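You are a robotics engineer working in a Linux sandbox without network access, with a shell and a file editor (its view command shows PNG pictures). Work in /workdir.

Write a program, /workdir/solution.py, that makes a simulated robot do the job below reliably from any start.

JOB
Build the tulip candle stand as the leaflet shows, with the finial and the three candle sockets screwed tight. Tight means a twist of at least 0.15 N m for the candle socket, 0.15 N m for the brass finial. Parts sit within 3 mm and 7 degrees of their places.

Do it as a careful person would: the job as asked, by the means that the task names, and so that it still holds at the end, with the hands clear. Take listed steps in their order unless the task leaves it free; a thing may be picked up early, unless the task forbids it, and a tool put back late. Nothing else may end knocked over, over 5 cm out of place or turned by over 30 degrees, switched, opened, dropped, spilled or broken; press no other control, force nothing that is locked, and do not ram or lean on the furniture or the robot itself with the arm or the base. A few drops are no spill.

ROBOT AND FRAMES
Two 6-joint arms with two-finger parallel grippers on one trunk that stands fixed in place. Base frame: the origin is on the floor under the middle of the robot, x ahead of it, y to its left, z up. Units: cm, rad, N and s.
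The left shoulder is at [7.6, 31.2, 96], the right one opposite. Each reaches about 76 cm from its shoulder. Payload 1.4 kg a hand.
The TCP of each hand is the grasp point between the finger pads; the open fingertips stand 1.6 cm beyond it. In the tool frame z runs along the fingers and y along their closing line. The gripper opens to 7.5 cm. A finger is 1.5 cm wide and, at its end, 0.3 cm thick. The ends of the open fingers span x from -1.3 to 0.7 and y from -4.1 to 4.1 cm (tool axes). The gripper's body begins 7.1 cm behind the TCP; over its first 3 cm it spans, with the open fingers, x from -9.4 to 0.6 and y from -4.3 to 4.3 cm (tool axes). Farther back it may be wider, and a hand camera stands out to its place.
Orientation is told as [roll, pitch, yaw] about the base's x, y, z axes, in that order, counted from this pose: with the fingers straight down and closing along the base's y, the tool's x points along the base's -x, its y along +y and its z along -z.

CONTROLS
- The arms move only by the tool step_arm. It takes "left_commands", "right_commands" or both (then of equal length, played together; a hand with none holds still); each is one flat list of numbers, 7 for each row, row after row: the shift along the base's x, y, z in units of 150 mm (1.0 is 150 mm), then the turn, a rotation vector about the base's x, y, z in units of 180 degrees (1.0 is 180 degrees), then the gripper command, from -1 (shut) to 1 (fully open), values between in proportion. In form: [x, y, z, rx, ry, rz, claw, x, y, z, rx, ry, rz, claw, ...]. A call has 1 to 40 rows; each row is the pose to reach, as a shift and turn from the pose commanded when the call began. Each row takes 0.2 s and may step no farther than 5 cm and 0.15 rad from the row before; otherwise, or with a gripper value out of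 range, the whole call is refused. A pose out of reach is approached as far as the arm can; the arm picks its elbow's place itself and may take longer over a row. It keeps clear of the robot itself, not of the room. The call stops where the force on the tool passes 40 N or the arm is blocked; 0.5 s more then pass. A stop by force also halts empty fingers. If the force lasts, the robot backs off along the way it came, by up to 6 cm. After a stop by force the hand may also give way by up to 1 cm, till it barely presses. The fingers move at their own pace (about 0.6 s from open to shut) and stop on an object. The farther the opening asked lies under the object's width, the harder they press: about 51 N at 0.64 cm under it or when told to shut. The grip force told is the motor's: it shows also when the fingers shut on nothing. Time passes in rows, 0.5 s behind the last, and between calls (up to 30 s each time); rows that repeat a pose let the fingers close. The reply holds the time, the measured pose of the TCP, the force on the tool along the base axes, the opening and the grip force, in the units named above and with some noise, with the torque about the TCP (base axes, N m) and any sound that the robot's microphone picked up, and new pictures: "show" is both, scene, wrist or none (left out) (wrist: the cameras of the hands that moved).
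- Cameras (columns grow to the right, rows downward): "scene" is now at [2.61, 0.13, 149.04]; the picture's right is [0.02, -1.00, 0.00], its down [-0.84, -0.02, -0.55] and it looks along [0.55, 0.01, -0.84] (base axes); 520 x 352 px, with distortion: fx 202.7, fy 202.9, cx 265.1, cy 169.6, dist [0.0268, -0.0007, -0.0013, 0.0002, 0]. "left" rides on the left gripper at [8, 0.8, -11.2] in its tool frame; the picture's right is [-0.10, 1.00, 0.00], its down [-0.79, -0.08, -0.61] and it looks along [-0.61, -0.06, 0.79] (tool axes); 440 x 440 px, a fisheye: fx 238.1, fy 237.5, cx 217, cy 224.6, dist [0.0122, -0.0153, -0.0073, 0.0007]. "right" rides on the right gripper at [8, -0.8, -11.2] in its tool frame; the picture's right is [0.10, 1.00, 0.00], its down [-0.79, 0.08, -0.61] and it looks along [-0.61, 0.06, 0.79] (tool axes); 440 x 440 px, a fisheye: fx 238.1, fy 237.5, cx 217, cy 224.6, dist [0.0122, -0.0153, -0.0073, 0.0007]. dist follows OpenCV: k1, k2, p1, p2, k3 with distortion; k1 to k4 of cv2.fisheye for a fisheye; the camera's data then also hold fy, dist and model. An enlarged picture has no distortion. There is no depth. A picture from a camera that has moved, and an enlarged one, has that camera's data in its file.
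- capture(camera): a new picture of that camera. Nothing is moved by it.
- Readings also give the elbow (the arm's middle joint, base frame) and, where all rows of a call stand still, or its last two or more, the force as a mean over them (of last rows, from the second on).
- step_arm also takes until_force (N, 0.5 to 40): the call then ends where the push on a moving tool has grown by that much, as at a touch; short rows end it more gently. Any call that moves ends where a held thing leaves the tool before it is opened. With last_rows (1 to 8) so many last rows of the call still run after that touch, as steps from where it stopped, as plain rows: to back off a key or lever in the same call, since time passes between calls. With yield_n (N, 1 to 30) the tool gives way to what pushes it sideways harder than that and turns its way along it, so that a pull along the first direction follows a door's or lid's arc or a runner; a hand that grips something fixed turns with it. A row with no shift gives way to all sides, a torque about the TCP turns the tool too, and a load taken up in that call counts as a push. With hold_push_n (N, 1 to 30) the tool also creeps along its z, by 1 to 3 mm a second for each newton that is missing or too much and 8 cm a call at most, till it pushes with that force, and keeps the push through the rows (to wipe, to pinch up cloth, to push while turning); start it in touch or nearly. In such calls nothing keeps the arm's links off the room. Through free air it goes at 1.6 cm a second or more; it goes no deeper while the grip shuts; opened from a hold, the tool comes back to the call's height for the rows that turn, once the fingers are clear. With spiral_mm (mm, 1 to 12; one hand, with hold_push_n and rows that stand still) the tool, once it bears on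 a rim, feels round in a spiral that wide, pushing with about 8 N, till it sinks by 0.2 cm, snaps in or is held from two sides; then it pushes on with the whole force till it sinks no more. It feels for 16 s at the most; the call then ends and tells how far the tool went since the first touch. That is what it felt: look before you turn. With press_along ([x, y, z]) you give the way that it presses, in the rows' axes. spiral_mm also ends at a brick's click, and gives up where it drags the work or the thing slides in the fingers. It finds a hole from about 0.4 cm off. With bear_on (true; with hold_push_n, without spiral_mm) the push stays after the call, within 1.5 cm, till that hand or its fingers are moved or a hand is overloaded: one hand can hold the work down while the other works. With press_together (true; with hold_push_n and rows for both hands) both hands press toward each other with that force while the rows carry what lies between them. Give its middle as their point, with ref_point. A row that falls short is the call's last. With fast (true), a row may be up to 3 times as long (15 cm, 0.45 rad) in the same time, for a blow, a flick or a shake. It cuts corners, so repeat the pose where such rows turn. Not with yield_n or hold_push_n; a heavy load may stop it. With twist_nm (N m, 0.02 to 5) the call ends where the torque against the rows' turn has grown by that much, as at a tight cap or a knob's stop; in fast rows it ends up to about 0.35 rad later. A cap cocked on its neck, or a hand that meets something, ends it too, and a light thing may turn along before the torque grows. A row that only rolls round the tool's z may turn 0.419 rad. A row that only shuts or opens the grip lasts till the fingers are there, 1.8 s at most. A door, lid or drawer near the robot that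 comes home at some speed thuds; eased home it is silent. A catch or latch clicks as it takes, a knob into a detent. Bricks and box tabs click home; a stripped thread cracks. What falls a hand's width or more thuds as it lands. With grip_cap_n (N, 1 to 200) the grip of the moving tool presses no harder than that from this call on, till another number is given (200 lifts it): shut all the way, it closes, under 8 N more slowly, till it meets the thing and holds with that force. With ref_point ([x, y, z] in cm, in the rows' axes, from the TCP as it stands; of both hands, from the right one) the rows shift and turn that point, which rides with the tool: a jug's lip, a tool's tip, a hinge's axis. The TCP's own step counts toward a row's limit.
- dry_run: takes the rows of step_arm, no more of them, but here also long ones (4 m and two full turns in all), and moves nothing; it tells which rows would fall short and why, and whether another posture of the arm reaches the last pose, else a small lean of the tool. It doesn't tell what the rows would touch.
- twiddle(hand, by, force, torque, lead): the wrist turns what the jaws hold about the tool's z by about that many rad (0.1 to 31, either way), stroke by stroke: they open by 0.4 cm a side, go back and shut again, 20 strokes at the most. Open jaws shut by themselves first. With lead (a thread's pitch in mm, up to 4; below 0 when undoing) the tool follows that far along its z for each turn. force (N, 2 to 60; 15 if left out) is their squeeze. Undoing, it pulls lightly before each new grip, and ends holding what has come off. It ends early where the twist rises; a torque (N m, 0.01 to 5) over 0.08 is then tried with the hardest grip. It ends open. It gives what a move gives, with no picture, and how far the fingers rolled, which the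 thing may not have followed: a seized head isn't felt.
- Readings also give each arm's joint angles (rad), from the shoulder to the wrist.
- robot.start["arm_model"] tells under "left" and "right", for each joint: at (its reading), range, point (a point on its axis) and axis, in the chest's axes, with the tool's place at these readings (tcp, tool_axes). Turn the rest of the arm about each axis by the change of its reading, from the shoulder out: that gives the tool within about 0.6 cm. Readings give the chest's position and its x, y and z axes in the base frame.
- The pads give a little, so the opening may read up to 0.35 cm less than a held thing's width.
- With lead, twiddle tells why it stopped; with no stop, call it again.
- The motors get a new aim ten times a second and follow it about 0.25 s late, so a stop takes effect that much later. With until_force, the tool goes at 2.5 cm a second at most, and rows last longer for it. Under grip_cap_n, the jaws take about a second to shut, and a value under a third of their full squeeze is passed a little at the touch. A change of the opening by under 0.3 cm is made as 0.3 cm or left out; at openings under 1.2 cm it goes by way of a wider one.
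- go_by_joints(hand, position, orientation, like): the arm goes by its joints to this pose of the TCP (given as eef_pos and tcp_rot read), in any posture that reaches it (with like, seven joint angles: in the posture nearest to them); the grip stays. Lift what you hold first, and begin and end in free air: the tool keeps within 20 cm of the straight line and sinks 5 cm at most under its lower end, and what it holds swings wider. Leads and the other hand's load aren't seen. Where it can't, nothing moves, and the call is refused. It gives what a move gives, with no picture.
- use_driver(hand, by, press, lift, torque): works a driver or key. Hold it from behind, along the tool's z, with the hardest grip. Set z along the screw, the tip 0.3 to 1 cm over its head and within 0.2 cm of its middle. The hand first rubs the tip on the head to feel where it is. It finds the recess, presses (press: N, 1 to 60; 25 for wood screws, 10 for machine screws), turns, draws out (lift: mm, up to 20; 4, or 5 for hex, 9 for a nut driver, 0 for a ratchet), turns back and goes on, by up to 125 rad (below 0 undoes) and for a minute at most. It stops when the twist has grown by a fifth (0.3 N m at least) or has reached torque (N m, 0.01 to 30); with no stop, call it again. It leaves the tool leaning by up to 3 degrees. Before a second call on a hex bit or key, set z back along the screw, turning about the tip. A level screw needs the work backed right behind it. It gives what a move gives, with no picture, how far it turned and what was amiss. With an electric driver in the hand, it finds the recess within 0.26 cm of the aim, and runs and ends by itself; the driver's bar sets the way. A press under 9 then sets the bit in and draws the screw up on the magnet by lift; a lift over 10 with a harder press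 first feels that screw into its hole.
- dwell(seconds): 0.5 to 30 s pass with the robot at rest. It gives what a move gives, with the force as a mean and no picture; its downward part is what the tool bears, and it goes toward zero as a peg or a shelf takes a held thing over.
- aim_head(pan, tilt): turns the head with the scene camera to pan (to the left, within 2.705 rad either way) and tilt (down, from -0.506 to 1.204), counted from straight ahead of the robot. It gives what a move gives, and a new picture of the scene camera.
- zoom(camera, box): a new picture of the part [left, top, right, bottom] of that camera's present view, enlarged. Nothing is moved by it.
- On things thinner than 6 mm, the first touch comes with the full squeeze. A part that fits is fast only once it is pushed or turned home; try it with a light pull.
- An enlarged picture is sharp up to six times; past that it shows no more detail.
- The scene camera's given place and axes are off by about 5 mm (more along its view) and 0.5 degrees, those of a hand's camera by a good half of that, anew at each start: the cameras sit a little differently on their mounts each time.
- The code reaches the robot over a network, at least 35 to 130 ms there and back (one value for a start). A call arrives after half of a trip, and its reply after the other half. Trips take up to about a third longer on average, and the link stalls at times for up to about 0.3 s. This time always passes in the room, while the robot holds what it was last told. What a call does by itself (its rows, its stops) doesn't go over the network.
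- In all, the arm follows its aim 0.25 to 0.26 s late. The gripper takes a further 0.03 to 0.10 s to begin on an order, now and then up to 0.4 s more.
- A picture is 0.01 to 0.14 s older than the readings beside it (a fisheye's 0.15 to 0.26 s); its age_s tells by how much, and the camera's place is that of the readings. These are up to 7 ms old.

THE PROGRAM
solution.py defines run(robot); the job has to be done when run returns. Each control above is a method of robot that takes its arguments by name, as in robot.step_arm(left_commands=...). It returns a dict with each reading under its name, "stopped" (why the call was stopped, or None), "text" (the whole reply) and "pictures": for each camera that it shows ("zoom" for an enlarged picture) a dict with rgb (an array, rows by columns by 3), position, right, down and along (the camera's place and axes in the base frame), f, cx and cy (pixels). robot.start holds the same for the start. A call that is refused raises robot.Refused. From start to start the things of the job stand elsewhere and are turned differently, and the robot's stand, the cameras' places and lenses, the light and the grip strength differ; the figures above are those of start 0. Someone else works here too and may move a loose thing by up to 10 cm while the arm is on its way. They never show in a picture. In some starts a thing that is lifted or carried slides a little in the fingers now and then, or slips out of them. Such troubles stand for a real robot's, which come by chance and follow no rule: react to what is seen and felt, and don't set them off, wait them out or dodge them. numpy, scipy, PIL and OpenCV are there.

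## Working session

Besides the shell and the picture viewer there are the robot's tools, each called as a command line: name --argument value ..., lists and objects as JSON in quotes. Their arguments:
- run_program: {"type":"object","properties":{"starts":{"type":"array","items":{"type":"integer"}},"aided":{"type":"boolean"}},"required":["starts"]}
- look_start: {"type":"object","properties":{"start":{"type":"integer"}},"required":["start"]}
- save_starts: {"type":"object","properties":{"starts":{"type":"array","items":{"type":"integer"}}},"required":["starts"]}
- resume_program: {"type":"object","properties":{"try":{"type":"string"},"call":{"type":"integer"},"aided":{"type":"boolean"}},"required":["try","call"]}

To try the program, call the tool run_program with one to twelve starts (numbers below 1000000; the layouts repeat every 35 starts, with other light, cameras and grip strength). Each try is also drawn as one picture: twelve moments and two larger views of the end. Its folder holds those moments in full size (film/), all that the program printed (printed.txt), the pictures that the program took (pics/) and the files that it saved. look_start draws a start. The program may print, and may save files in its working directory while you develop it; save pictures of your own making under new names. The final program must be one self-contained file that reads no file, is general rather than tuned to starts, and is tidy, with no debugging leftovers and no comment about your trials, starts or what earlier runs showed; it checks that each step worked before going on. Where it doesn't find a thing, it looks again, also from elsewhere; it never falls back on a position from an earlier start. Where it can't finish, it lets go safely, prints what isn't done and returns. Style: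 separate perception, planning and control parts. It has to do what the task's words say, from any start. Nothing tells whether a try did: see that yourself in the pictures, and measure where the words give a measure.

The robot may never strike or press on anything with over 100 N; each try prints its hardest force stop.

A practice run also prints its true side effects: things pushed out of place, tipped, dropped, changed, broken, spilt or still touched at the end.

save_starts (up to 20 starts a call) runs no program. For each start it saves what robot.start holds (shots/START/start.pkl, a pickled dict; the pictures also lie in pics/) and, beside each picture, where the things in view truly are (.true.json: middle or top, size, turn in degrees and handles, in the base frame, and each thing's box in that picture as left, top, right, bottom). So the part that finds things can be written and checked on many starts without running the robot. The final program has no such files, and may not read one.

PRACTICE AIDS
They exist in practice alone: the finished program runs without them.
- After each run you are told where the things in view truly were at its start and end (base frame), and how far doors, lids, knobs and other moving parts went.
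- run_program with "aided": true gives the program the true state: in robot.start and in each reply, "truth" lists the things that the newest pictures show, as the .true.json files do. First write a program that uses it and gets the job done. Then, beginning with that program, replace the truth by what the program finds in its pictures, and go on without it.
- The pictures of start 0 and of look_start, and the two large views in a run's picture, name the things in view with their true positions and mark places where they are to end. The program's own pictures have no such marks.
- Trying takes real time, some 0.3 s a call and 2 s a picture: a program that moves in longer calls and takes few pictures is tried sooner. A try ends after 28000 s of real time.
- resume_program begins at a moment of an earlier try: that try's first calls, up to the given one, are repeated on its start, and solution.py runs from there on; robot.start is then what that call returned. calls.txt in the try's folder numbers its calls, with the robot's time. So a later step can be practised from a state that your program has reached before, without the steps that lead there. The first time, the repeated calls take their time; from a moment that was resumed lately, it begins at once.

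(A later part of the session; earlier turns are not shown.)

```bash
cd /workdir && grep -n "stopped" runs/025_start*/log.txt | cut -c1-200; cat a10.py; cat lg.sh
```

```text
runs/025_start112/log.txt:170:   [call 316 stopped: stopped in row 8 (left hand): the torque grew by the amount asked; the commanded pose is now the measured one]
runs/025_start112/log.txt:176:   [call 329 stopped: stopped in row 14 (left hand): the torque grew by the amount asked; the commanded pose is now the measured one]
runs/025_start112/log.txt:268:   [call 522 stopped: stopped in row 15 (right hand): the torque grew by the amount asked; the commanded pose is now the measured one]
runs/025_start112/log.txt:274:   [call 535 stopped: stopped in row 10 (right hand): the torque grew by the amount asked; the commanded pose is now the measured one]
runs/025_start112/log.txt:309:   [call 627 stopped: stopped in row 13 (right hand): the torque grew by the amount asked; the commanded pose is now the measured one]
runs/025_start112/log.txt:336:   [call 684 stopped: stopped in row 14 (right hand): the torque grew by the amount asked; the commanded pose is now the measured one]
runs/025_start112/log.txt:348:   [call 723 stopped: stopped in row 15 (right hand): the force on the tool passed its limit at 40 N (the readings are from after the stop); the commanded pose is now the
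runs/025_start112/log.txt:349:Trouble: stopped in row 15 (right hand): the force on the tool passed its limit at 40 N (the readings are from after the stop); the commanded pose is now the measured one
runs/025_start112/log.txt:361:   [call 742 stopped: stopped in row 12 (left hand): the torque grew by the amount asked; the commanded pose is now the measured one]
runs/025_start113/log.txt:189:   [call 344 stopped: stopped in row 6 (left hand): the torque grew by the amount asked; the commanded pose is now the measured one]
runs/025_start113/log.txt:198:   [call 364 stopped: stopped in row 5 (left hand): the torque grew by the amount asked; the commanded pose is now the measured one]
runs/025_start113/log.txt:204:   [call 378 stopped: stopped in row 10 (left hand): the torque grew by the amount asked; the commanded pose is now the measured one]
runs/025_start113/log.txt:297:   [call 578 stopped: stopped in row 8 (right hand): the torque grew by the amount asked; the commanded pose is now the measured one]
runs/025_start113/log.txt:308:   [call 612 stopped: stopped in row 10 (right hand): the torque grew by the amount asked; the commanded pose is now the measured one]
runs/025_start113/log.txt:362:   [call 757 stopped: stopped in row 4 (right hand): the torque grew by the amount asked; the commanded pose is now the measured one]
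runs/025_start113/log.txt:396:   [call 840 stopped: stopped in row 11 (right hand): the torque grew by the amount asked; the commanded pose is now the measured one]
runs/025_start140/log.txt:173:   [call 325 stopped: stopped in row 6 (left hand): the torque grew by the amount asked; the commanded pose is now the measured one]
runs/025_start140/log.txt:180:   [call 345 stopped: stopped in row 4 (left hand): the torque grew by the amount asked; the commanded pose is now the measured one]
runs/025_start140/log.txt:186:   [call 359 stopped: stopped in row 13 (left hand): the torque grew by the amount asked; the commanded pose is now the measured one]
runs/025_start140/log.txt:286:   [call 575 stopped: stopped in row 13 (right hand): the torque grew by the amount asked; the commanded pose is now the measured one]
runs/025_start140/log.txt:313:   [call 628 stopped: stopped in row 7 (right hand): the torque grew by the amount asked; the commanded pose is now the measured one]
runs/025_start140/log.txt:329:   [call 685 stopped: stopped in row 13 (right hand): the torque grew by the amount asked; the commanded pose is now the measured one]
runs/025_start140/log.txt:363:   [call 772 stopped: stopped in row 13 (right hand): the torque grew by the amount asked; the commanded pose is now the measured one]
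runs/025_start141/log.txt:204:   [call 321 stopped: stopped in row 13 (left hand): the torque grew by the amount asked; the commanded pose is now the measured one]
runs/025_start141/log.txt:213:   [call 342 stopped: stopped in row 4 (left hand): the torque grew by the amount asked; the commanded pose is now the measured one]
runs/025_start141/log.txt:220:   [call 361 stopped: stopped in row 3 (left hand): the torque grew by the amount asked; the commanded pose is now the measured one]
runs/025_start141/log.txt:226:   [call 375 stopped: stopped in row 16 (left hand): the torque grew by the amount asked; the commanded pose is now the measured one]
runs/025_start141/log.txt:233:   [call 396 stopped: stopped in row 18 (left hand): the torque grew by the amount asked; the commanded pose is now the measured one]
runs/025_start141/log.txt:240:   [call 416 stopped: stopped in row 9 (left hand): the torque grew by the amount asked; the commanded pose is now the measured one]
runs/025_start141/log.txt:249:   [call 437 stopped: stopped in row 15 (left hand): the torque grew by the amount asked; the commanded pose is now the measured one]
runs/025_start141/log.txt:350:   [call 657 stopped: stopped in row 13 (right hand): the force on the tool passed its limit at 40 N (the readings are from after the stop); the commanded pose is now the
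runs/025_start141/log.txt:351:Trouble: stopped in row 13 (right hand): the force on the tool passed its limit at 40 N (the readings are from after the stop); the commanded pose is now the measured one
runs/025_start141/log.txt:390:   [call 741 stopped: stopped in row 3 (right hand): the torque grew by the amount asked; the commanded pose is now the measured one]
runs/025_start141/log.txt:403:   [call 787 stopped: stopped in row 12 (right hand): the torque grew by the amount asked; the commanded pose is now the measured one]
runs/025_start141/log.txt:438:   [call 872 stopped: stopped in row 12 (right hand): the torque grew by the amount asked; the commanded pose is now the measured one]
runs/025_start144/log.txt:274:   [call 572 stopped: stopped in row 5 (right hand): the torque grew by the amount asked; the commanded pose is now the measured one]
runs/025_start144/log.txt:313:   [call 676 stopped: stopped in row 6 (right hand): the torque grew by the amount asked; the commanded pose is now the measured one]
runs/025_start144/log.txt:347:   [call 760 stopped: stopped in row 10 (right hand): the torque grew by the amount asked; the commanded pose is now the measured one]
runs/025_start145/log.txt:165:   [call 301 stopped: stopped in row 14 (left hand): the torque grew by the amount asked; the commanded pose is now the measured one]
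runs/025_start145/log.txt:171:   [call 316 stopped: stopped in row 13 (left hand): the torque grew by the amount asked; the commanded pose is now the measured one]
runs/025_start145/log.txt:311:   [call 649 stopped: stopped in row 10 (right hand): the torque grew by the amount asked; the commanded pose is now the measured one]
runs/025_start145/log.txt:345:   [call 745 stopped: stopped in row 10 (right hand): the torque grew by the amount asked; the commanded pose is now the measured one]
runs/025_start147/log.txt:284:   [call 557 stopped: stopped in row 13 (right hand): the torque grew by the amount asked; the commanded pose is now the measured one]
runs/025_start147/log.txt:318:   [call 650 stopped: stopped in row 12 (right hand): the torque grew by the amount asked; the commanded pose is now the measured one]
runs/025_start147/log.txt:364:   [call 751 stopped: stopped in row 10 (right hand): the torque grew by the amount asked; the commanded pose is now the measured one]
runs/025_start148/log.txt:203:   [call 365 stopped: stopped in row 15 (left hand): the torque grew by the amount asked; the commanded pose is now the measured one]
runs/025_start148/log.txt:291:   [call 549 stopped: stopped in row 6 (right hand): the torque grew by the amount asked; the commanded pose is now the measured one]
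runs/025_start148/log.txt:298:   [call 568 stopped: stopped in row 3 (right hand): the torque grew by the amount asked; the commanded pose is now the measured one]
runs/025_start148/log.txt:310:   [call 608 stopped: stopped in row 10 (right hand): the torque grew by the amount asked; the commanded pose is now the measured one]
runs/025_start148/log.txt:376:   [call 765 stopped: stopped in row 13 (right hand): the torque grew by the amount asked; the commanded pose is now the measured one]
runs/025_start148/log.txt:387:   [call 799 stopped: stopped in row 7 (right hand): the torque grew by the amount asked; the commanded pose is now the measured one]
runs/025_start151/log.txt:173:   [call 270 stopped: stopped in row 18 (left hand): the torque grew by the amount asked; the commanded pose is now the measured one]
runs/025_start151/log.txt:189:   [call 324 stopped: stopped in row 13 (left hand): the torque grew by the amount asked; the commanded pose is now the measured one]
runs/025_start151/log.txt:293:   [call 535 stopped: stopped in row 14 (right hand): the torque grew by the amount asked; the commanded pose is now the measured one]
runs/025_start151/log.txt:305:   [call 575 stopped: stopped in row 15 (right hand): the torque grew by the amount asked; the commanded pose is now the measured one]
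runs/025_start151/log.txt:311:   [call 589 stopped: stopped in row 6 (right hand): the torque grew by the amount asked; the commanded pose is now the measured one]
runs/025_start151/log.txt:345:   [call 680 stopped: stopped in row 7 (right hand): the torque grew by the amount asked; the commanded pose is now the measured one]
runs/025_start151/log.txt:385:   [call 797 stopped: stopped in row 10 (right hand): the torque grew by the amount asked; the commanded pose is now the measured one]
runs/025_start154/log.txt:213:   [call 364 stopped: stopped in row 3 (left hand): the torque grew by the amount asked; the commanded pose is now the measured one]
runs/025_start154/log.txt:223:   [call 391 stopped: stopped in row 3 (left hand): the torque grew by the amount asked; the commanded pose is now the measured one]
runs/025_start154/log.txt:326:   [call 620 stopped: stopped in row 10 (right hand): the torque grew by the amount asked; the commanded pose is now the measured one]
runs/025_start154/log.txt:332:   [call 633 stopped: stopped in row 4 (right hand): the torque grew by the amount asked; the commanded pose is now the measured one]
runs/025_start154/log.txt:370:   [call 721 stopped: stopped in row 12 (right hand): the torque grew by the amount asked; the commanded pose is now the measured one]
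runs/025_start154/log.txt:406:   [call 804 stopped: stopped in row 10 (right hand): the torque grew by the amount asked; the commanded pose is now the measured one]
runs/025_start158/log.txt:281:   [call 562 stopped: stopped in row 9 (right hand): the torque grew by the amount asked; the commanded pose is now the measured one]
runs/025_start158/log.txt:321:   [call 675 stopped: stopped in row 12 (right hand): the torque grew by the amount asked; the commanded pose is now the measured one]
runs/025_start158/log.txt:349:   [call 734 stopped: stopped in row 16 (right hand): the torque grew by the amount asked; the commanded pose is now the measured one]
runs/025_start158/log.txt:360:   [call 760 stopped: stopped in row 4 (right hand): the torque grew by the amount asked; the commanded pose is now the measured one]
runs/025_start158/log.txt:371:   [call 788 stopped: stopped in row 13 (right hand): the torque grew by the amount asked; the commanded pose is now the measured one]
runs/025_start158/log.txt:486:   [call 1027 stopped: stopped in row 7 (right hand): the held thing left the tool; the commanded pose is now the measured one]
runs/025_start158/log.txt:487:Trouble: stopped in row 7 (right hand): the held thing left the tool; the commanded pose is now the measured one
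runs/025_start159/log.txt:176:   [call 314 stopped: stopped in row 4 (left hand): the torque grew by the amount asked; the commanded pose is now the measured one]
runs/025_start159/log.txt:281:   [call 558 stopped: stopped in row 7 (right hand): the torque grew by the amount asked; the commanded pose is now the measured one]
runs/025_start159/log.txt:309:   [call 621 stopped: stopped in row 16 (right hand): the torque grew by the amount asked; the commanded pose is now the measured one]
runs/025_start159/log.txt:347:   [call 716 stopped: stopped in row 10 (right hand): the torque grew by the amount asked; the commanded pose is now the measured one]
import sys,off,numpy as np
off.boot(('dev.py',))
run=sys.argv[1]; a,b=int(sys.argv[2]),int(sys.argv[3]); side=sys.argv[4]
R=off.load('runs/%s/rec.pkl'%run,False)
for i in range(a,b):
    n,kw,r=R[i]
    rows=len(kw.get(side+'_commands',[]))//7
    print(i,n,rows,[k for k in kw if not k.endswith('commands')],'pos',r.get(side+'_eef_pos'),'rot',np.round(np.array(r.get(side+'_tcp_rot',[0,0,0]))/DEG),'F',r.get(side+'_force'),'T',r.get(side+'_wrist_torque'),'j',np.round(r.get(side+'_joint angles',[0]),2),r.get('stopped') or '')
#!/bin/bash
# lg.sh RUN STEP [lines] [width]: log of one step, shortened
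f=runs/$1/log.txt; [ -f $f ] || f=runs/$1/printed.txt
awk -v s="$2" '/^STEP/{on=($2==s)} on' $f | grep -v "^== check" | sed -E 's/(left|right) [0-9.]+\/[0-9]+(,[0-9.]+\/[0-9]+)? d[0-9.]+; //; s/ sd \[.*//; s/^ +//; s/line_up>//; s/pick>//' | cut -c1-${4:-95} | head -${3:-40}
```

```bash
cd /workdir && ./lg.sh 025_start112 socket3 60 170; ./lg.sh 025_start141 socket1 60 170
```

```text
STEP socket3 clock 1508 [20.7 -5.8 88.3]
choose_fetch right at [ 43.1 -22.8  74.5] tilt 30 az 10
#136 approach>check_round: glass 0.78/290 d4.5; socket 0.65/191 d3.2
#137 approach: socket 0.73/169 d1.9
#138 approach: socket 0.78/164 d0.9
#139 pick: socket 0.61/141 d0.6
#140 line_up: socket 0.64/142,0.59/110 d0.4; foot 0.64/287,0.45/8 d3.1; branch 0.61/118,0.57/127 d2.8; pan 0.52/361,0.58/350 d2.9
inspect miss [ 2.2 -0.6 51.8 -0.3  0.6  0. ]
#141 poise: socket 0.55/142,0.51/109 d0.0; foot 0.56/133,0.00/0 d2.3; branch 0.76/74,0.57/65 d2.0; pan 0.46/281,0.52/286 d1.9
inspect miss [-1.3  0.7 11.6  0.1  0.   0. ]
align [-0.4 -0.1 13.4 -0.2 -0.1  0. ]
#142 lower: socket 0.59/142,0.52/110 d0.5; foot 0.67/116,0.00/0 d0.9; branch 0.74/72,0.57/75 d0.9; pan 0.53/258,0.53/271 d1.0
inspect miss [ 0.1 -0.2  3.  -0.1  0.   0. ]
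turn False 130 deg T [0.03 0.01 0.02] f [-0.6 -2.   0.2] w 2.81 az -30
start_thread None miss [ 0.1 -0.5  3.2  0.  -0.   0. ] f [ 0.7 -0.3 -2.4]
choose_stroke right tilt 5 angle 180
#143 screw>review_thread: foot 0.60/90 d0.6; branch 0.79/63 d0.9; pan 0.56/253 d1.1; socket 0.72/190 d0.8
inspect miss [ 0.2 -0.   3.4 -1.1 -1.   0. ]
[call 684 stopped: stopped in row 14 (right hand): the torque grew by the amount asked; the commanded pose is now the measured one]
turn True 180 deg T [ 0.13 -0.04 -0.06] f [-0.7 -1.2 -0.2] w 2.79 az -13
#144 screw>review_thread: foot 0.54/82 d1.4; branch 0.79/62 d0.9; pan 0.58/258 d1.0; socket 0.68/191 d1.1
inspect miss [ 0.2  0.   3.2 -1.3 -1.1  0. ]
clasp w 2.81 sq 48
tighten free T [0.01, 0.09, 0.05, 0.05, 0.07, 0.01] w 2.83 miss 3.2
turn False 165 deg T [0.33 0.01 0.06] f [0.6 1.4 1. ] w 2.84 az -28
turn False 180 deg T [ 0.07 -0.04  0.05] f [0.5 1.5 1.6] w 2.81 az -30
#145 screw>review_thread: foot 0.41/87 d0.6; branch 0.76/61 d0.4; pan 0.55/250 d1.0; socket 0.69/192 d1.2
inspect miss [ 0.1 -0.1  2.4 -1.1 -1.3  0. ]
turn False 180 deg T [0.01 0.17 0.01] f [1.4 2.1 0.7] w 2.80 az -29
turn False 180 deg T [0.06 0.08 0.02] f [1.1 2.2 0.9] w 2.79 az -30
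[call 723 stopped: stopped in row 15 (right hand): the force on the tool passed its limit at 40 N (the readings are from after the stop); the commanded pose is now the me
Trouble: stopped in row 15 (right hand): the force on the tool passed its limit at 40 N (the readings are from after the stop); the commanded pose is now the measured one
#146 survey>find_stand: foot 0.57/315 d2.4; branch 0.69/62 d2.1; branch 0.63/62 d2.6; branch 0.60/50 d1.9; pan 0.50/353 d1.9; pan 0.62/337 d3.8; pan 0.69/342 d2.4; disc 0
#147 survey: glass 0.00/0,0.00/0,0.74/444 d0.0; glass 0.00/0,0.00/0,0.73/448 d0.0; glass 0.00/0,0.00/0,0.70/447 d0.1; candle 0.45/178,0.47/178,0.00/0 d0.2; candle 0.44/17
survey lost [] foot [28.8 -4.4 74. ]
choose_stroke left tilt 5 angle 180
choose_stroke right tilt 5 angle 180
choose_stroke left tilt 5 angle 180
#148 approach: foot 0.49/314 d1.3; branch 0.61/67 d1.5; pan 0.45/286 d2.1; disc 0.55/101 d1.6
#149 approach: foot 0.34/261 d0.8; branch 0.77/61 d0.9; pan 0.42/245 d0.9; socket 0.64/160 d0.9
choose_stroke left tilt 5 angle 180
#150 screw>review_thread: foot 0.52/206 d1.6; branch 0.44/34 d1.4; pan 0.40/246 d1.1; socket 0.51/172 d0.8
inspect miss [-0.4 -0.2  0.7 -0.5 -0.8  0. ]
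[call 742 stopped: stopped in row 12 (left hand): the torque grew by the amount asked; the commanded pose is now the measured one]
turn True 180 deg T [ 0.07  0.03 -0.14] f [ 1.1 -1.2  0.9] w 2.66 az -38
#151 screw>review_thread: foot 0.51/209 d0.2; branch 0.47/35 d0.4; pan 0.46/262 d0.7; socket 0.53/163 d0.6
inspect miss [-0.4  0.2  0.1 -0.6 -0.7  0. ]
clasp w 2.80 sq 48
tighten TIGHT T [0.17, 0.24, 0.23, 0.32, 0.43] w 2.76 miss 0.1
#152 check_seated: foot 0.42/370 d3.3; branch 0.70/54 d2.9; pan 0.56/286 d2.4; socket 0.73/155 d2.9
inspect miss [-0.8 -0.3 -0.3 -0.1 -0.7  0. ]
STEP socket1 clock 1154 [41.5 -4.4 88.3]
choose_fetch right at [ 30.8 -28.8  74.6] tilt 30 az -59
#139 approach>check_round: glass 0.64/297 d1.8; socket 0.65/173 d3.0; socket 0.51/193 d2.2
#140 approach: socket 0.70/165 d0.9; socket 0.64/171 d0.6
#141 approach: socket 0.70/164 d0.5
clasp w 2.77 sq 32
#142 pick: socket 0.70/139 d0.5
#143 line_up: socket 0.51/139,0.67/88 d0.7; foot 0.63/268,0.00/2 d3.5; branch 0.57/120,0.59/85 d3.2; pan 0.56/361,0.54/347 d3.7
inspect miss [-2.6 -0.3 50.2 -2.2  1.6  0. ]
#144 poise: socket 0.40/139,0.55/83 d0.3; foot 0.70/64,0.00/0 d0.7; branch 0.68/75,0.59/67 d0.6; pan 0.55/286,0.44/295 d0.6
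inspect miss [-2.  -0.6 15.3  0.1  0.2  0. ]
#145 poise retry: socket 0.40/139,0.55/83 d0.3; foot 0.70/64,0.00/0 d0.7; branch 0.68/75,0.59/67 d0.6; pan 0.55/286,0.44/295 d0.6
align [ 0.2  0.3 13.1  0.3 -0.2  0. ]
#146 lower: socket 0.50/139,0.52/82 d0.1; foot 0.71/74,0.00/0 d0.6; branch 0.74/67,0.58/49 d0.6; pan 0.52/255,0.50/272 d0.6
inspect miss [-0.1  0.3  3.3 -0.6 -0.4  0. ]
turn False 130 deg T [-0.23  0.27  0.05] f [-0.2 -1.8  0.5] w 2.77 az -48
start_thread None miss [ 1.4 -3.5  4.6 -1.3 -2.   0. ] f [ 0.1 -0.9 -6. ]
choose_stroke right tilt 5 angle 180
#147 screw>review_thread: foot 0.55/227 d2.2; branch 0.37/42 d1.7; pan 0.54/249 d1.6; socket 0.56/192 d3.7
inspect miss [ 0.3  0.1  3.3  0.1 -0.5  0. ]
turn False 180 deg T [-0.08  0.26  0.03] f [2.3 2.1 1.8] w 2.81 az -53
turn False 180 deg T [-0.2   0.27  0.04] f [3.5 1.3 1.4] w 2.77 az -51
turn False 180 deg T [-0.13  0.16  0.02] f [ 0.8  0.5 -0.6] w 2.81 az -54
#148 screw>review_thread: foot 0.55/213 d1.9; branch 0.37/43 d2.0; pan 0.54/262 d2.8; socket 0.54/194 d3.0
inspect miss [ 0.2  0.1  1.9  0.3 -0.4  0. ]
turn False 180 deg T [-0.04  0.15  0.04] f [2.5 1.2 1.6] w 2.66 az -53
turn False 180 deg T [-0.1   0.2   0.01] f [3.7 2.  0.1] w 2.81 az -53
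[call 657 stopped: stopped in row 13 (right hand): the force on the tool passed its limit at 40 N (the readings are from after the stop); the commanded pose is now the me
Trouble: stopped in row 13 (right hand): the force on the tool passed its limit at 40 N (the readings are from after the stop); the commanded pose is now the measured one
#149 survey>find_stand: foot 0.59/318 d1.2; branch 0.41/101 d1.3; branch 0.51/105 d1.3; branch 0.72/60 d1.4; pan 0.65/362 d1.2; pan 0.65/365 d1.5; pan 0.65/325 d1.4; disc
#150 survey: glass 0.00/0,0.00/0,0.74/448 d0.1; glass 0.00/0,0.00/0,0.75/450 d0.1; glass 0.00/0,0.00/0,0.75/449 d0.1; socket 0.68/199,0.00/0,0.69/199 d0.1; socket 0.67/19
survey lost [] foot [33.1 -5.6 74. ]
choose_stroke left tilt 25 angle 140
choose_stroke right tilt 5 angle 180
choose_stroke right tilt 5 angle 180
#151 approach: foot 0.65/140 d2.8; branch 0.55/67 d2.6; pan 0.59/283 d2.5; disc 0.74/47 d2.7
#152 approach: foot 0.65/30 d1.0; branch 0.70/44 d0.9; pan 0.55/254 d0.8; socket 0.60/156 d0.8
choose_stroke right tilt 5 angle 180
#153 screw>review_thread: foot 0.53/219 d3.5; branch 0.40/47 d2.0; pan 0.59/251 d1.5; socket 0.53/165 d0.9
inspect miss [-0.1  0.2  0.2 -0.4 -0.4  0. ]
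clasp w 2.77 sq 48
tighten TIGHT T [0.14, 0.33] w 2.77 miss 0.2
#154 check_seated: foot 0.29/55 d5.4; branch 0.57/65 d3.3; pan 0.61/283 d1.5; socket 0.64/154 d1.5
inspect miss [-0.1 -0.2 -0.2 -1.2 -0.8  0. ]
```

```bash
cd /workdir && python a10.py 025_start112 712 727 right | cut -c1-260; echo; python a10.py 025_start141 646 661 right | cut -c1-260; grep -n "40 N" runs/024_start121/log.txt | cut -c1-100; tail -5 runs/025_start112/printed.txt; tail -5 runs/025_start141/printed.txt
```

```text
712 step_arm 18 ['twist_nm'] pos [20.29, -4.35, 91.69] rot [  2.  -4. -31.] F [1.4, 2.1, 0.7] T [0.01, 0.17, 0.01] j [0.95 0.08 0.   1.99 1.03 1.64 1.48] 
713 step_arm 4 [] pos [20.29, -4.36, 91.68] rot [  2.  -4. -31.] F [-0.6, 1.0, 0.5] T [0.07, 0.05, 0.01] j [0.95 0.08 0.   1.99 1.03 1.63 1.48] 
714 step_arm 2 [] pos [20.27, -4.42, 91.69] rot [  2.  -4. -31.] F [0.6, 1.7, -0.8] T [0.01, 0.04, 0.06] j [0.95 0.08 0.   1.99 1.03 1.64 1.48] 
715 step_arm 36 [] pos [19.71, -4.64, 91.51] rot [ -2.  -6. 148.] F [1.1, 0.5, -1.4] T [-0.03, -0.02, -0.03] j [ 1.17  0.07  0.    2.    1.03  1.47 -1.41] 
716 step_arm 2 [] pos [19.77, -4.46, 91.54] rot [ -2.  -6. 148.] F [0.8, 2.1, -0.4] T [0.07, 0.01, -0.01] j [ 1.17  0.07  0.    2.    1.02  1.47 -1.42] 
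717 step_arm 18 ['twist_nm'] pos [19.99, -4.3, 91.41] rot [ 1. -7. 58.] F [-0.9, -1.7, 0.2] T [0.05, 0.02, 0.04] j [1.06 0.16 0.   1.9  0.96 1.56 0.04] 
718 step_arm 18 ['twist_nm'] pos [20.27, -4.31, 91.54] rot [  2.  -4. -32.] F [1.1, 2.2, 0.9] T [0.06, 0.08, 0.02] j [0.96 0.08 0.   2.   1.02 1.64 1.51] 
719 step_arm 4 [] pos [20.27, -4.31, 91.52] rot [  2.  -4. -32.] F [-0.4, 1.1, 0.1] T [0.05, 0.04, 0.03] j [0.96 0.08 0.   2.   1.02 1.64 1.52] 
720 step_arm 2 [] pos [20.31, -4.32, 91.52] rot [  2.  -4. -32.] F [-0.2, 1.1, 0.4] T [0.0, 0.05, 0.02] j [0.96 0.08 0.   2.   1.02 1.65 1.52] 
721 step_arm 36 [] pos [19.77, -4.52, 91.62] rot [ -2.  -7. 147.] F [-0.1, 1.4, 0.0] T [0.0, -0.01, -0.01] j [ 1.16  0.07  0.    1.99  1.02  1.46 -1.41] 
722 step_arm 2 [] pos [19.81, -4.48, 91.62] rot [ -2.  -6. 148.] F [0.0, 0.2, 0.3] T [0.03, 0.0, -0.01] j [ 1.16  0.07  0.    1.99  1.02  1.46 -1.41] 
723 step_arm 18 ['twist_nm'] pos [19.81, -4.48, 91.67] rot [ 1. -7. 65.] F [-0.9, -0.4, 0.7] T [-0.01, -0.12, 0.05] j [ 1.07  0.15  0.    1.9   0.97  1.54 -0.07] stopped in row 15 (right hand): the force on the tool passed its limit at 40 N (the readings are f
724 step_arm 2 [] pos [19.85, -4.4, 91.67] rot [ 1. -7. 65.] F [0.0, 0.3, 0.0] T [0.01, 0.03, 0.01] j [ 1.07  0.15  0.    1.9   0.96  1.55 -0.06] 
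725 step_arm 4 [] pos [20.0, -4.38, 91.64] rot [ 0. -7. 65.] F [0.1, 0.6, 1.1] T [0.0, 0.02, 0.06] j [ 1.07  0.15  0.    1.9   0.96  1.56 -0.05] 
726 step_arm 13 [] pos [19.99, -4.29, 97.15] rot [ 0. -8. 64.] F [-1.0, -1.3, -1.8] T [0.04, -0.02, 0.04] j [ 1.07  0.12  0.    1.71  1.18  1.56 -0.05] 

646 step_arm 18 ['twist_nm'] pos [41.39, -4.7, 91.38] rot [  1.  -6. -52.] F [2.5, 1.2, 1.6] T [-0.04, 0.15, 0.04] j [0.56 0.66 0.   1.2  1.26 1.67 1.46] 
647 step_arm 4 [] pos [41.4, -4.75, 91.43] rot [  1.  -6. -52.] F [-0.9, 0.7, -2.5] T [0.02, 0.04, 0.0] j [0.56 0.65 0.   1.2  1.26 1.67 1.46] 
648 step_arm 2 [] pos [41.59, -4.68, 91.56] rot [  2.  -6. -52.] F [1.4, 1.1, 0.4] T [0.03, 0.03, 0.0] j [0.56 0.65 0.   1.21 1.25 1.68 1.46] 
649 step_arm 36 [] pos [41.49, -4.23, 91.42] rot [ -1.  -3. 128.] F [2.1, 1.6, 0.4] T [0.02, -0.05, -0.04] j [ 0.7   0.67  0.    1.19  1.27  1.51 -1.52] 
650 step_arm 2 [] pos [41.41, -4.29, 91.45] rot [ -1.  -3. 128.] F [3.0, 2.5, -0.2] T [-0.08, 0.11, -0.02] j [ 0.71  0.66  0.    1.19  1.27  1.52 -1.52] 
651 step_arm 18 ['twist_nm'] pos [41.52, -4.64, 91.27] rot [-2. -6. 38.] F [-2.3, -2.2, -0.4] T [0.01, 0.13, 0.03] j [ 0.63  0.77  0.    1.01  1.26  1.6  -0.03] 
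652 step_arm 18 ['twist_nm'] pos [41.38, -4.7, 91.22] rot [  1.  -8. -52.] F [3.7, 2.0, 0.1] T [-0.1, 0.2, 0.01] j [0.57 0.66 0.   1.2  1.26 1.7  1.48] 
653 step_arm 4 [] pos [41.39, -4.74, 91.27] rot [  1.  -8. -53.] F [2.6, 2.1, -1.5] T [-0.07, 0.11, -0.01] j [0.57 0.65 0.   1.21 1.26 1.7  1.48] 
654 step_arm 2 [] pos [41.39, -4.83, 91.38] rot [  1.  -8. -53.] F [-1.0, 0.5, -0.9] T [0.0, 0.01, -0.02] j [0.57 0.65 0.   1.2  1.27 1.7  1.48] 
655 step_arm 36 [] pos [41.34, -4.36, 91.48] rot [ -1.  -3. 127.] F [2.7, 2.2, 0.4] T [0.02, -0.01, -0.05] j [ 0.7   0.66  0.    1.19  1.27  1.51 -1.52] 
656 step_arm 2 [] pos [41.36, -4.3, 91.52] rot [ -1.  -3. 128.] F [0.6, 0.2, -0.1] T [-0.05, -0.1, 0.0] j [ 0.71  0.66  0.    1.19  1.27  1.51 -1.52] 
657 step_arm 18 ['twist_nm'] pos [41.79, -4.2, 91.56] rot [-2. -6. 61.] F [-0.5, 0.4, -0.9] T [-0.01, 0.15, -0.04] j [ 0.66  0.76  0.    1.02  1.25  1.56 -0.39] stopped in row 13 (right hand): the force on the tool passed its limit at 40 N (the readings are fr
658 step_arm 2 [] pos [41.75, -4.23, 91.57] rot [-2. -6. 61.] F [-0.1, 1.1, 0.0] T [0.02, 0.02, -0.04] j [ 0.66  0.76  0.    1.02  1.25  1.56 -0.39] 
659 step_arm 4 [] pos [41.77, -4.48, 91.62] rot [-3. -6. 60.] F [-0.3, 0.6, 0.4] T [0.03, -0.01, 0.01] j [ 0.66  0.76  0.    1.02  1.25  1.58 -0.39] 
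660 step_arm 13 [] pos [40.55, -6.21, 96.97] rot [-3. -9. 60.] F [-1.0, 0.1, -1.8] T [0.03, -0.07, -0.03] j [ 0.64  0.61  0.    1.06  1.31  1.56 -0.4 ] 
412:   [call 831 stopped: stopped in row 9 (right hand): the force on the tool passed its limit at 4
413:Trouble: stopped in row 9 (right hand): the force on the tool passed its limit at 40 N (the read
socket3 Trouble: stopped in row 15 (right hand): the force on the tool passed its limit at 40 N (the reading
The candle stand is built.
clock 2292.6
socket1 Trouble: stopped in row 13 (right hand): the force on the tool passed its limit at 40 N (the reading
glass2 Trouble: the glass is not where it was
The candle stand is built.
clock 2406.3
```

```bash
cd /workdir && ./lg.sh 025_start147 pan3 40 170; ./lg.sh 025_start158 glass3 40 170; for r in runs/025_start*; do echo $r $(grep -c Trouble $r/log.txt) $(tail -1 $r/log.txt); done
```

```text
STEP pan3 clock 941 [ 30.5 -11.4  88. ]
choose_fetch right at [ 25.9 -31.1  74.5] tilt 5 az -29
#103 approach>check_round: glass 0.63/297 d4.1; glass 0.65/362 d4.5; pan 0.64/374 d4.9; socket 0.68/191 d5.8; socket 0.62/212 d5.5
#104 approach: glass 0.81/49 d0.8; pan 0.61/372 d0.7; socket 0.72/98 d0.8
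Trouble: the fingers met something on their way to the wax pan
#105 survey>find_stand: foot 0.59/318 d1.8; branch 0.50/102 d1.7; branch 0.56/97 d1.4; branch 0.58/195 d1.7; pan 0.65/325 d0.9; pan 0.62/359 d1.7; disc 0.71/171 d1.5; fin
#106 survey: glass 0.00/0,0.00/0,0.71/448 d0.1; glass 0.00/0,0.00/0,0.68/444 d0.2; glass 0.00/0,0.00/0,0.72/447 d0.1; pan 0.53/64,0.00/0,0.68/374 d0.1; socket 0.68/207,0.
survey lost [] foot [28.  -3.5 73.9]
choose_fetch right at [ 25.9 -31.1  74.5] tilt 0 az 29
#107 approach>check_round: glass 0.67/378 d4.5; glass 0.60/414 d5.0; pan 0.64/376 d5.0; socket 0.55/186 d6.0; socket 0.59/194 d5.6
#108 approach: glass 0.75/73 d1.6; pan 0.54/373 d1.6; socket 0.68/58 d1.7
#109 approach: pan 0.43/373 d0.1
clasp w 5.62 sq 20
#110 pick: pan 0.52/373 d0.8
#111 line_up: pan 0.53/368,0.57/221 d1.5; foot 0.59/294,0.37/9 d2.6; branch 0.53/62,0.59/170 d2.0; disc 0.54/97,0.57/36 d2.0
inspect miss [ 1.8 -1.4 56.7 -1.3 -0.8  0. ]
#112 poise: pan 0.53/370,0.55/197 d0.2; foot 0.54/195,0.00/0 d0.8; branch 0.28/19,0.61/136 d0.5
inspect miss [-1.5  0.2 16.9 -0.8  0.5  0. ]
align [ 0.1 -0.3 16.3 -0.3  0.   0. ]
align [ 0.4  0.1  8.8 -0.4 -0.1  0. ]
#113 lower: pan 0.53/361,0.53/186 d0.1; foot 0.52/200,0.35/14 d0.5; branch 0.43/53,0.51/90 d0.5
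inspect miss [ 0.   0.7  1.  -0.6  0.1  0. ]
#114 check_seated: foot 0.57/262,0.33/29 d0.1; branch 0.36/81,0.54/120 d0.1; pan 0.58/362,0.55/343 d1.4
inspect miss [0.  0.9 0.8 0.3 0.2 0. ]
STEP glass3 clock 2200 [ 31.1 -13.3  88.3]
choose_fetch right at [ 51.4 -40.2  74.5] tilt 30 az -10
#204 approach>check_round: glass 0.65/444 d9.6
#205 approach: glass 0.63/441 d0.7
#206 approach: glass 0.63/441 d0.8
clasp w 5.43 sq 15
#207 pick: glass 0.70/421 d0.8
[call 1027 stopped: stopped in row 7 (right hand): the held thing left the tool; the commanded pose is now the measured one]
Trouble: stopped in row 7 (right hand): the held thing left the tool; the commanded pose is now the measured one
#208 survey>find_stand: foot 0.55/320 d1.7; glass 0.60/385 d2.0; glass 0.66/406 d1.9; branch 0.38/56 d1.7; branch 0.63/63 d1.8; branch 0.64/56 d1.6; pan 0.63/205 d2.0; pa
#209 survey: glass 0.00/95,0.00/0,0.02/448 d4.8
adopt glass [ 51.5 -40.6  74.5] lean 0 yaw 0 score 0.89
#210 survey: glass 0.00/0,0.00/0,0.76/449 d1.4
survey lost [] foot [34.7 -5.6 73.9]
#211 examine>examine: right 0.83/164 d0.0
#212 examine>examine: glass 0.74/449,0.75/439 d0.0
examined glass OK [ 51.5 -40.6  79.1] lean 0 yaw 0 None
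choose_fetch right at [ 51.5 -40.6  74.5] tilt 30 az -40
#213 approach>check_round: glass 0.72/443 d4.0
#214 approach: glass 0.63/445 d1.5
#215 approach: glass 0.61/439 d0.9
clasp w 5.39 sq 15
#216 pick: glass 0.24/401 d0.8
#217 pick retry: glass 0.68/411 d13.1
#218 line_up: glass 0.68/156,0.63/238 d0.5; foot 0.60/296,0.00/0 d7.9; branch 0.36/42,0.00/0 d6.3; pan 0.63/310,0.59/219 d5.4
inspect miss [-0.6 -0.8 92.3  1.4 -0.6  0. ]
#219 poise: glass 0.67/157,0.57/249 d0.3; foot 0.63/283,0.00/0 d0.8; branch 0.43/41,0.00/0 d0.7; pan 0.60/307,0.61/215 d0.6
inspect miss [ 1.3  1.5 84.6  0.2  0.1  0. ]
align [ 0.8  0.3 82.4 -0.1  0.1  0. ]
align [ 0.4  0.1 64.7 -0.1  0.2  0. ]
#220 lower: glass 0.56/173,0.73/156 d0.0; foot 0.64/224,0.00/0 d0.4; branch 0.46/36,0.45/36 d0.4; pan 0.54/259,0.55/265 d0.4
inspect miss [ 0.3  0.3 35.5 -0.1  0.4  0. ]
align [ 0.3  0.3 35.5 -0.1  0.4  0. ]
align [ 0.1 -0.1 18.8 -0.4  0.2  0. ]
#221 lower: glass 0.54/148,0.70/128 d0.1; foot 0.63/186,0.00/0 d0.9; branch 0.38/26,0.52/55 d0.9; pan 0.56/242,0.57/241 d1.1
inspect miss [-0.2  1.3 -0.4 -0.6  0.4  0. ]
#222 check_seated: foot 0.59/286,0.75/206 d0.7; branch 0.00/4,0.67/153 d0.8; pan 0.64/218,0.59/241 d1.1; disc 0.65/79,0.69/67 d0.5
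inspect miss [-0.7  0.5 -0.7 -0.   0.8  0. ]
runs/025_start112 1 clock 2292.6
runs/025_start113 0 clock 2291.7
runs/025_start140 0 clock 2191.7
runs/025_start141 2 clock 2406.3
runs/025_start144 0 clock 2236.7
runs/025_start145 0 clock 2231.4
runs/025_start147 2 clock 2335.3
runs/025_start148 0 clock 2256.7
runs/025_start151 1 clock 2271.1
runs/025_start154 0 clock 2362.1
runs/025_start158 2 clock 2383.4
runs/025_start159 0 clock 2180.2
```

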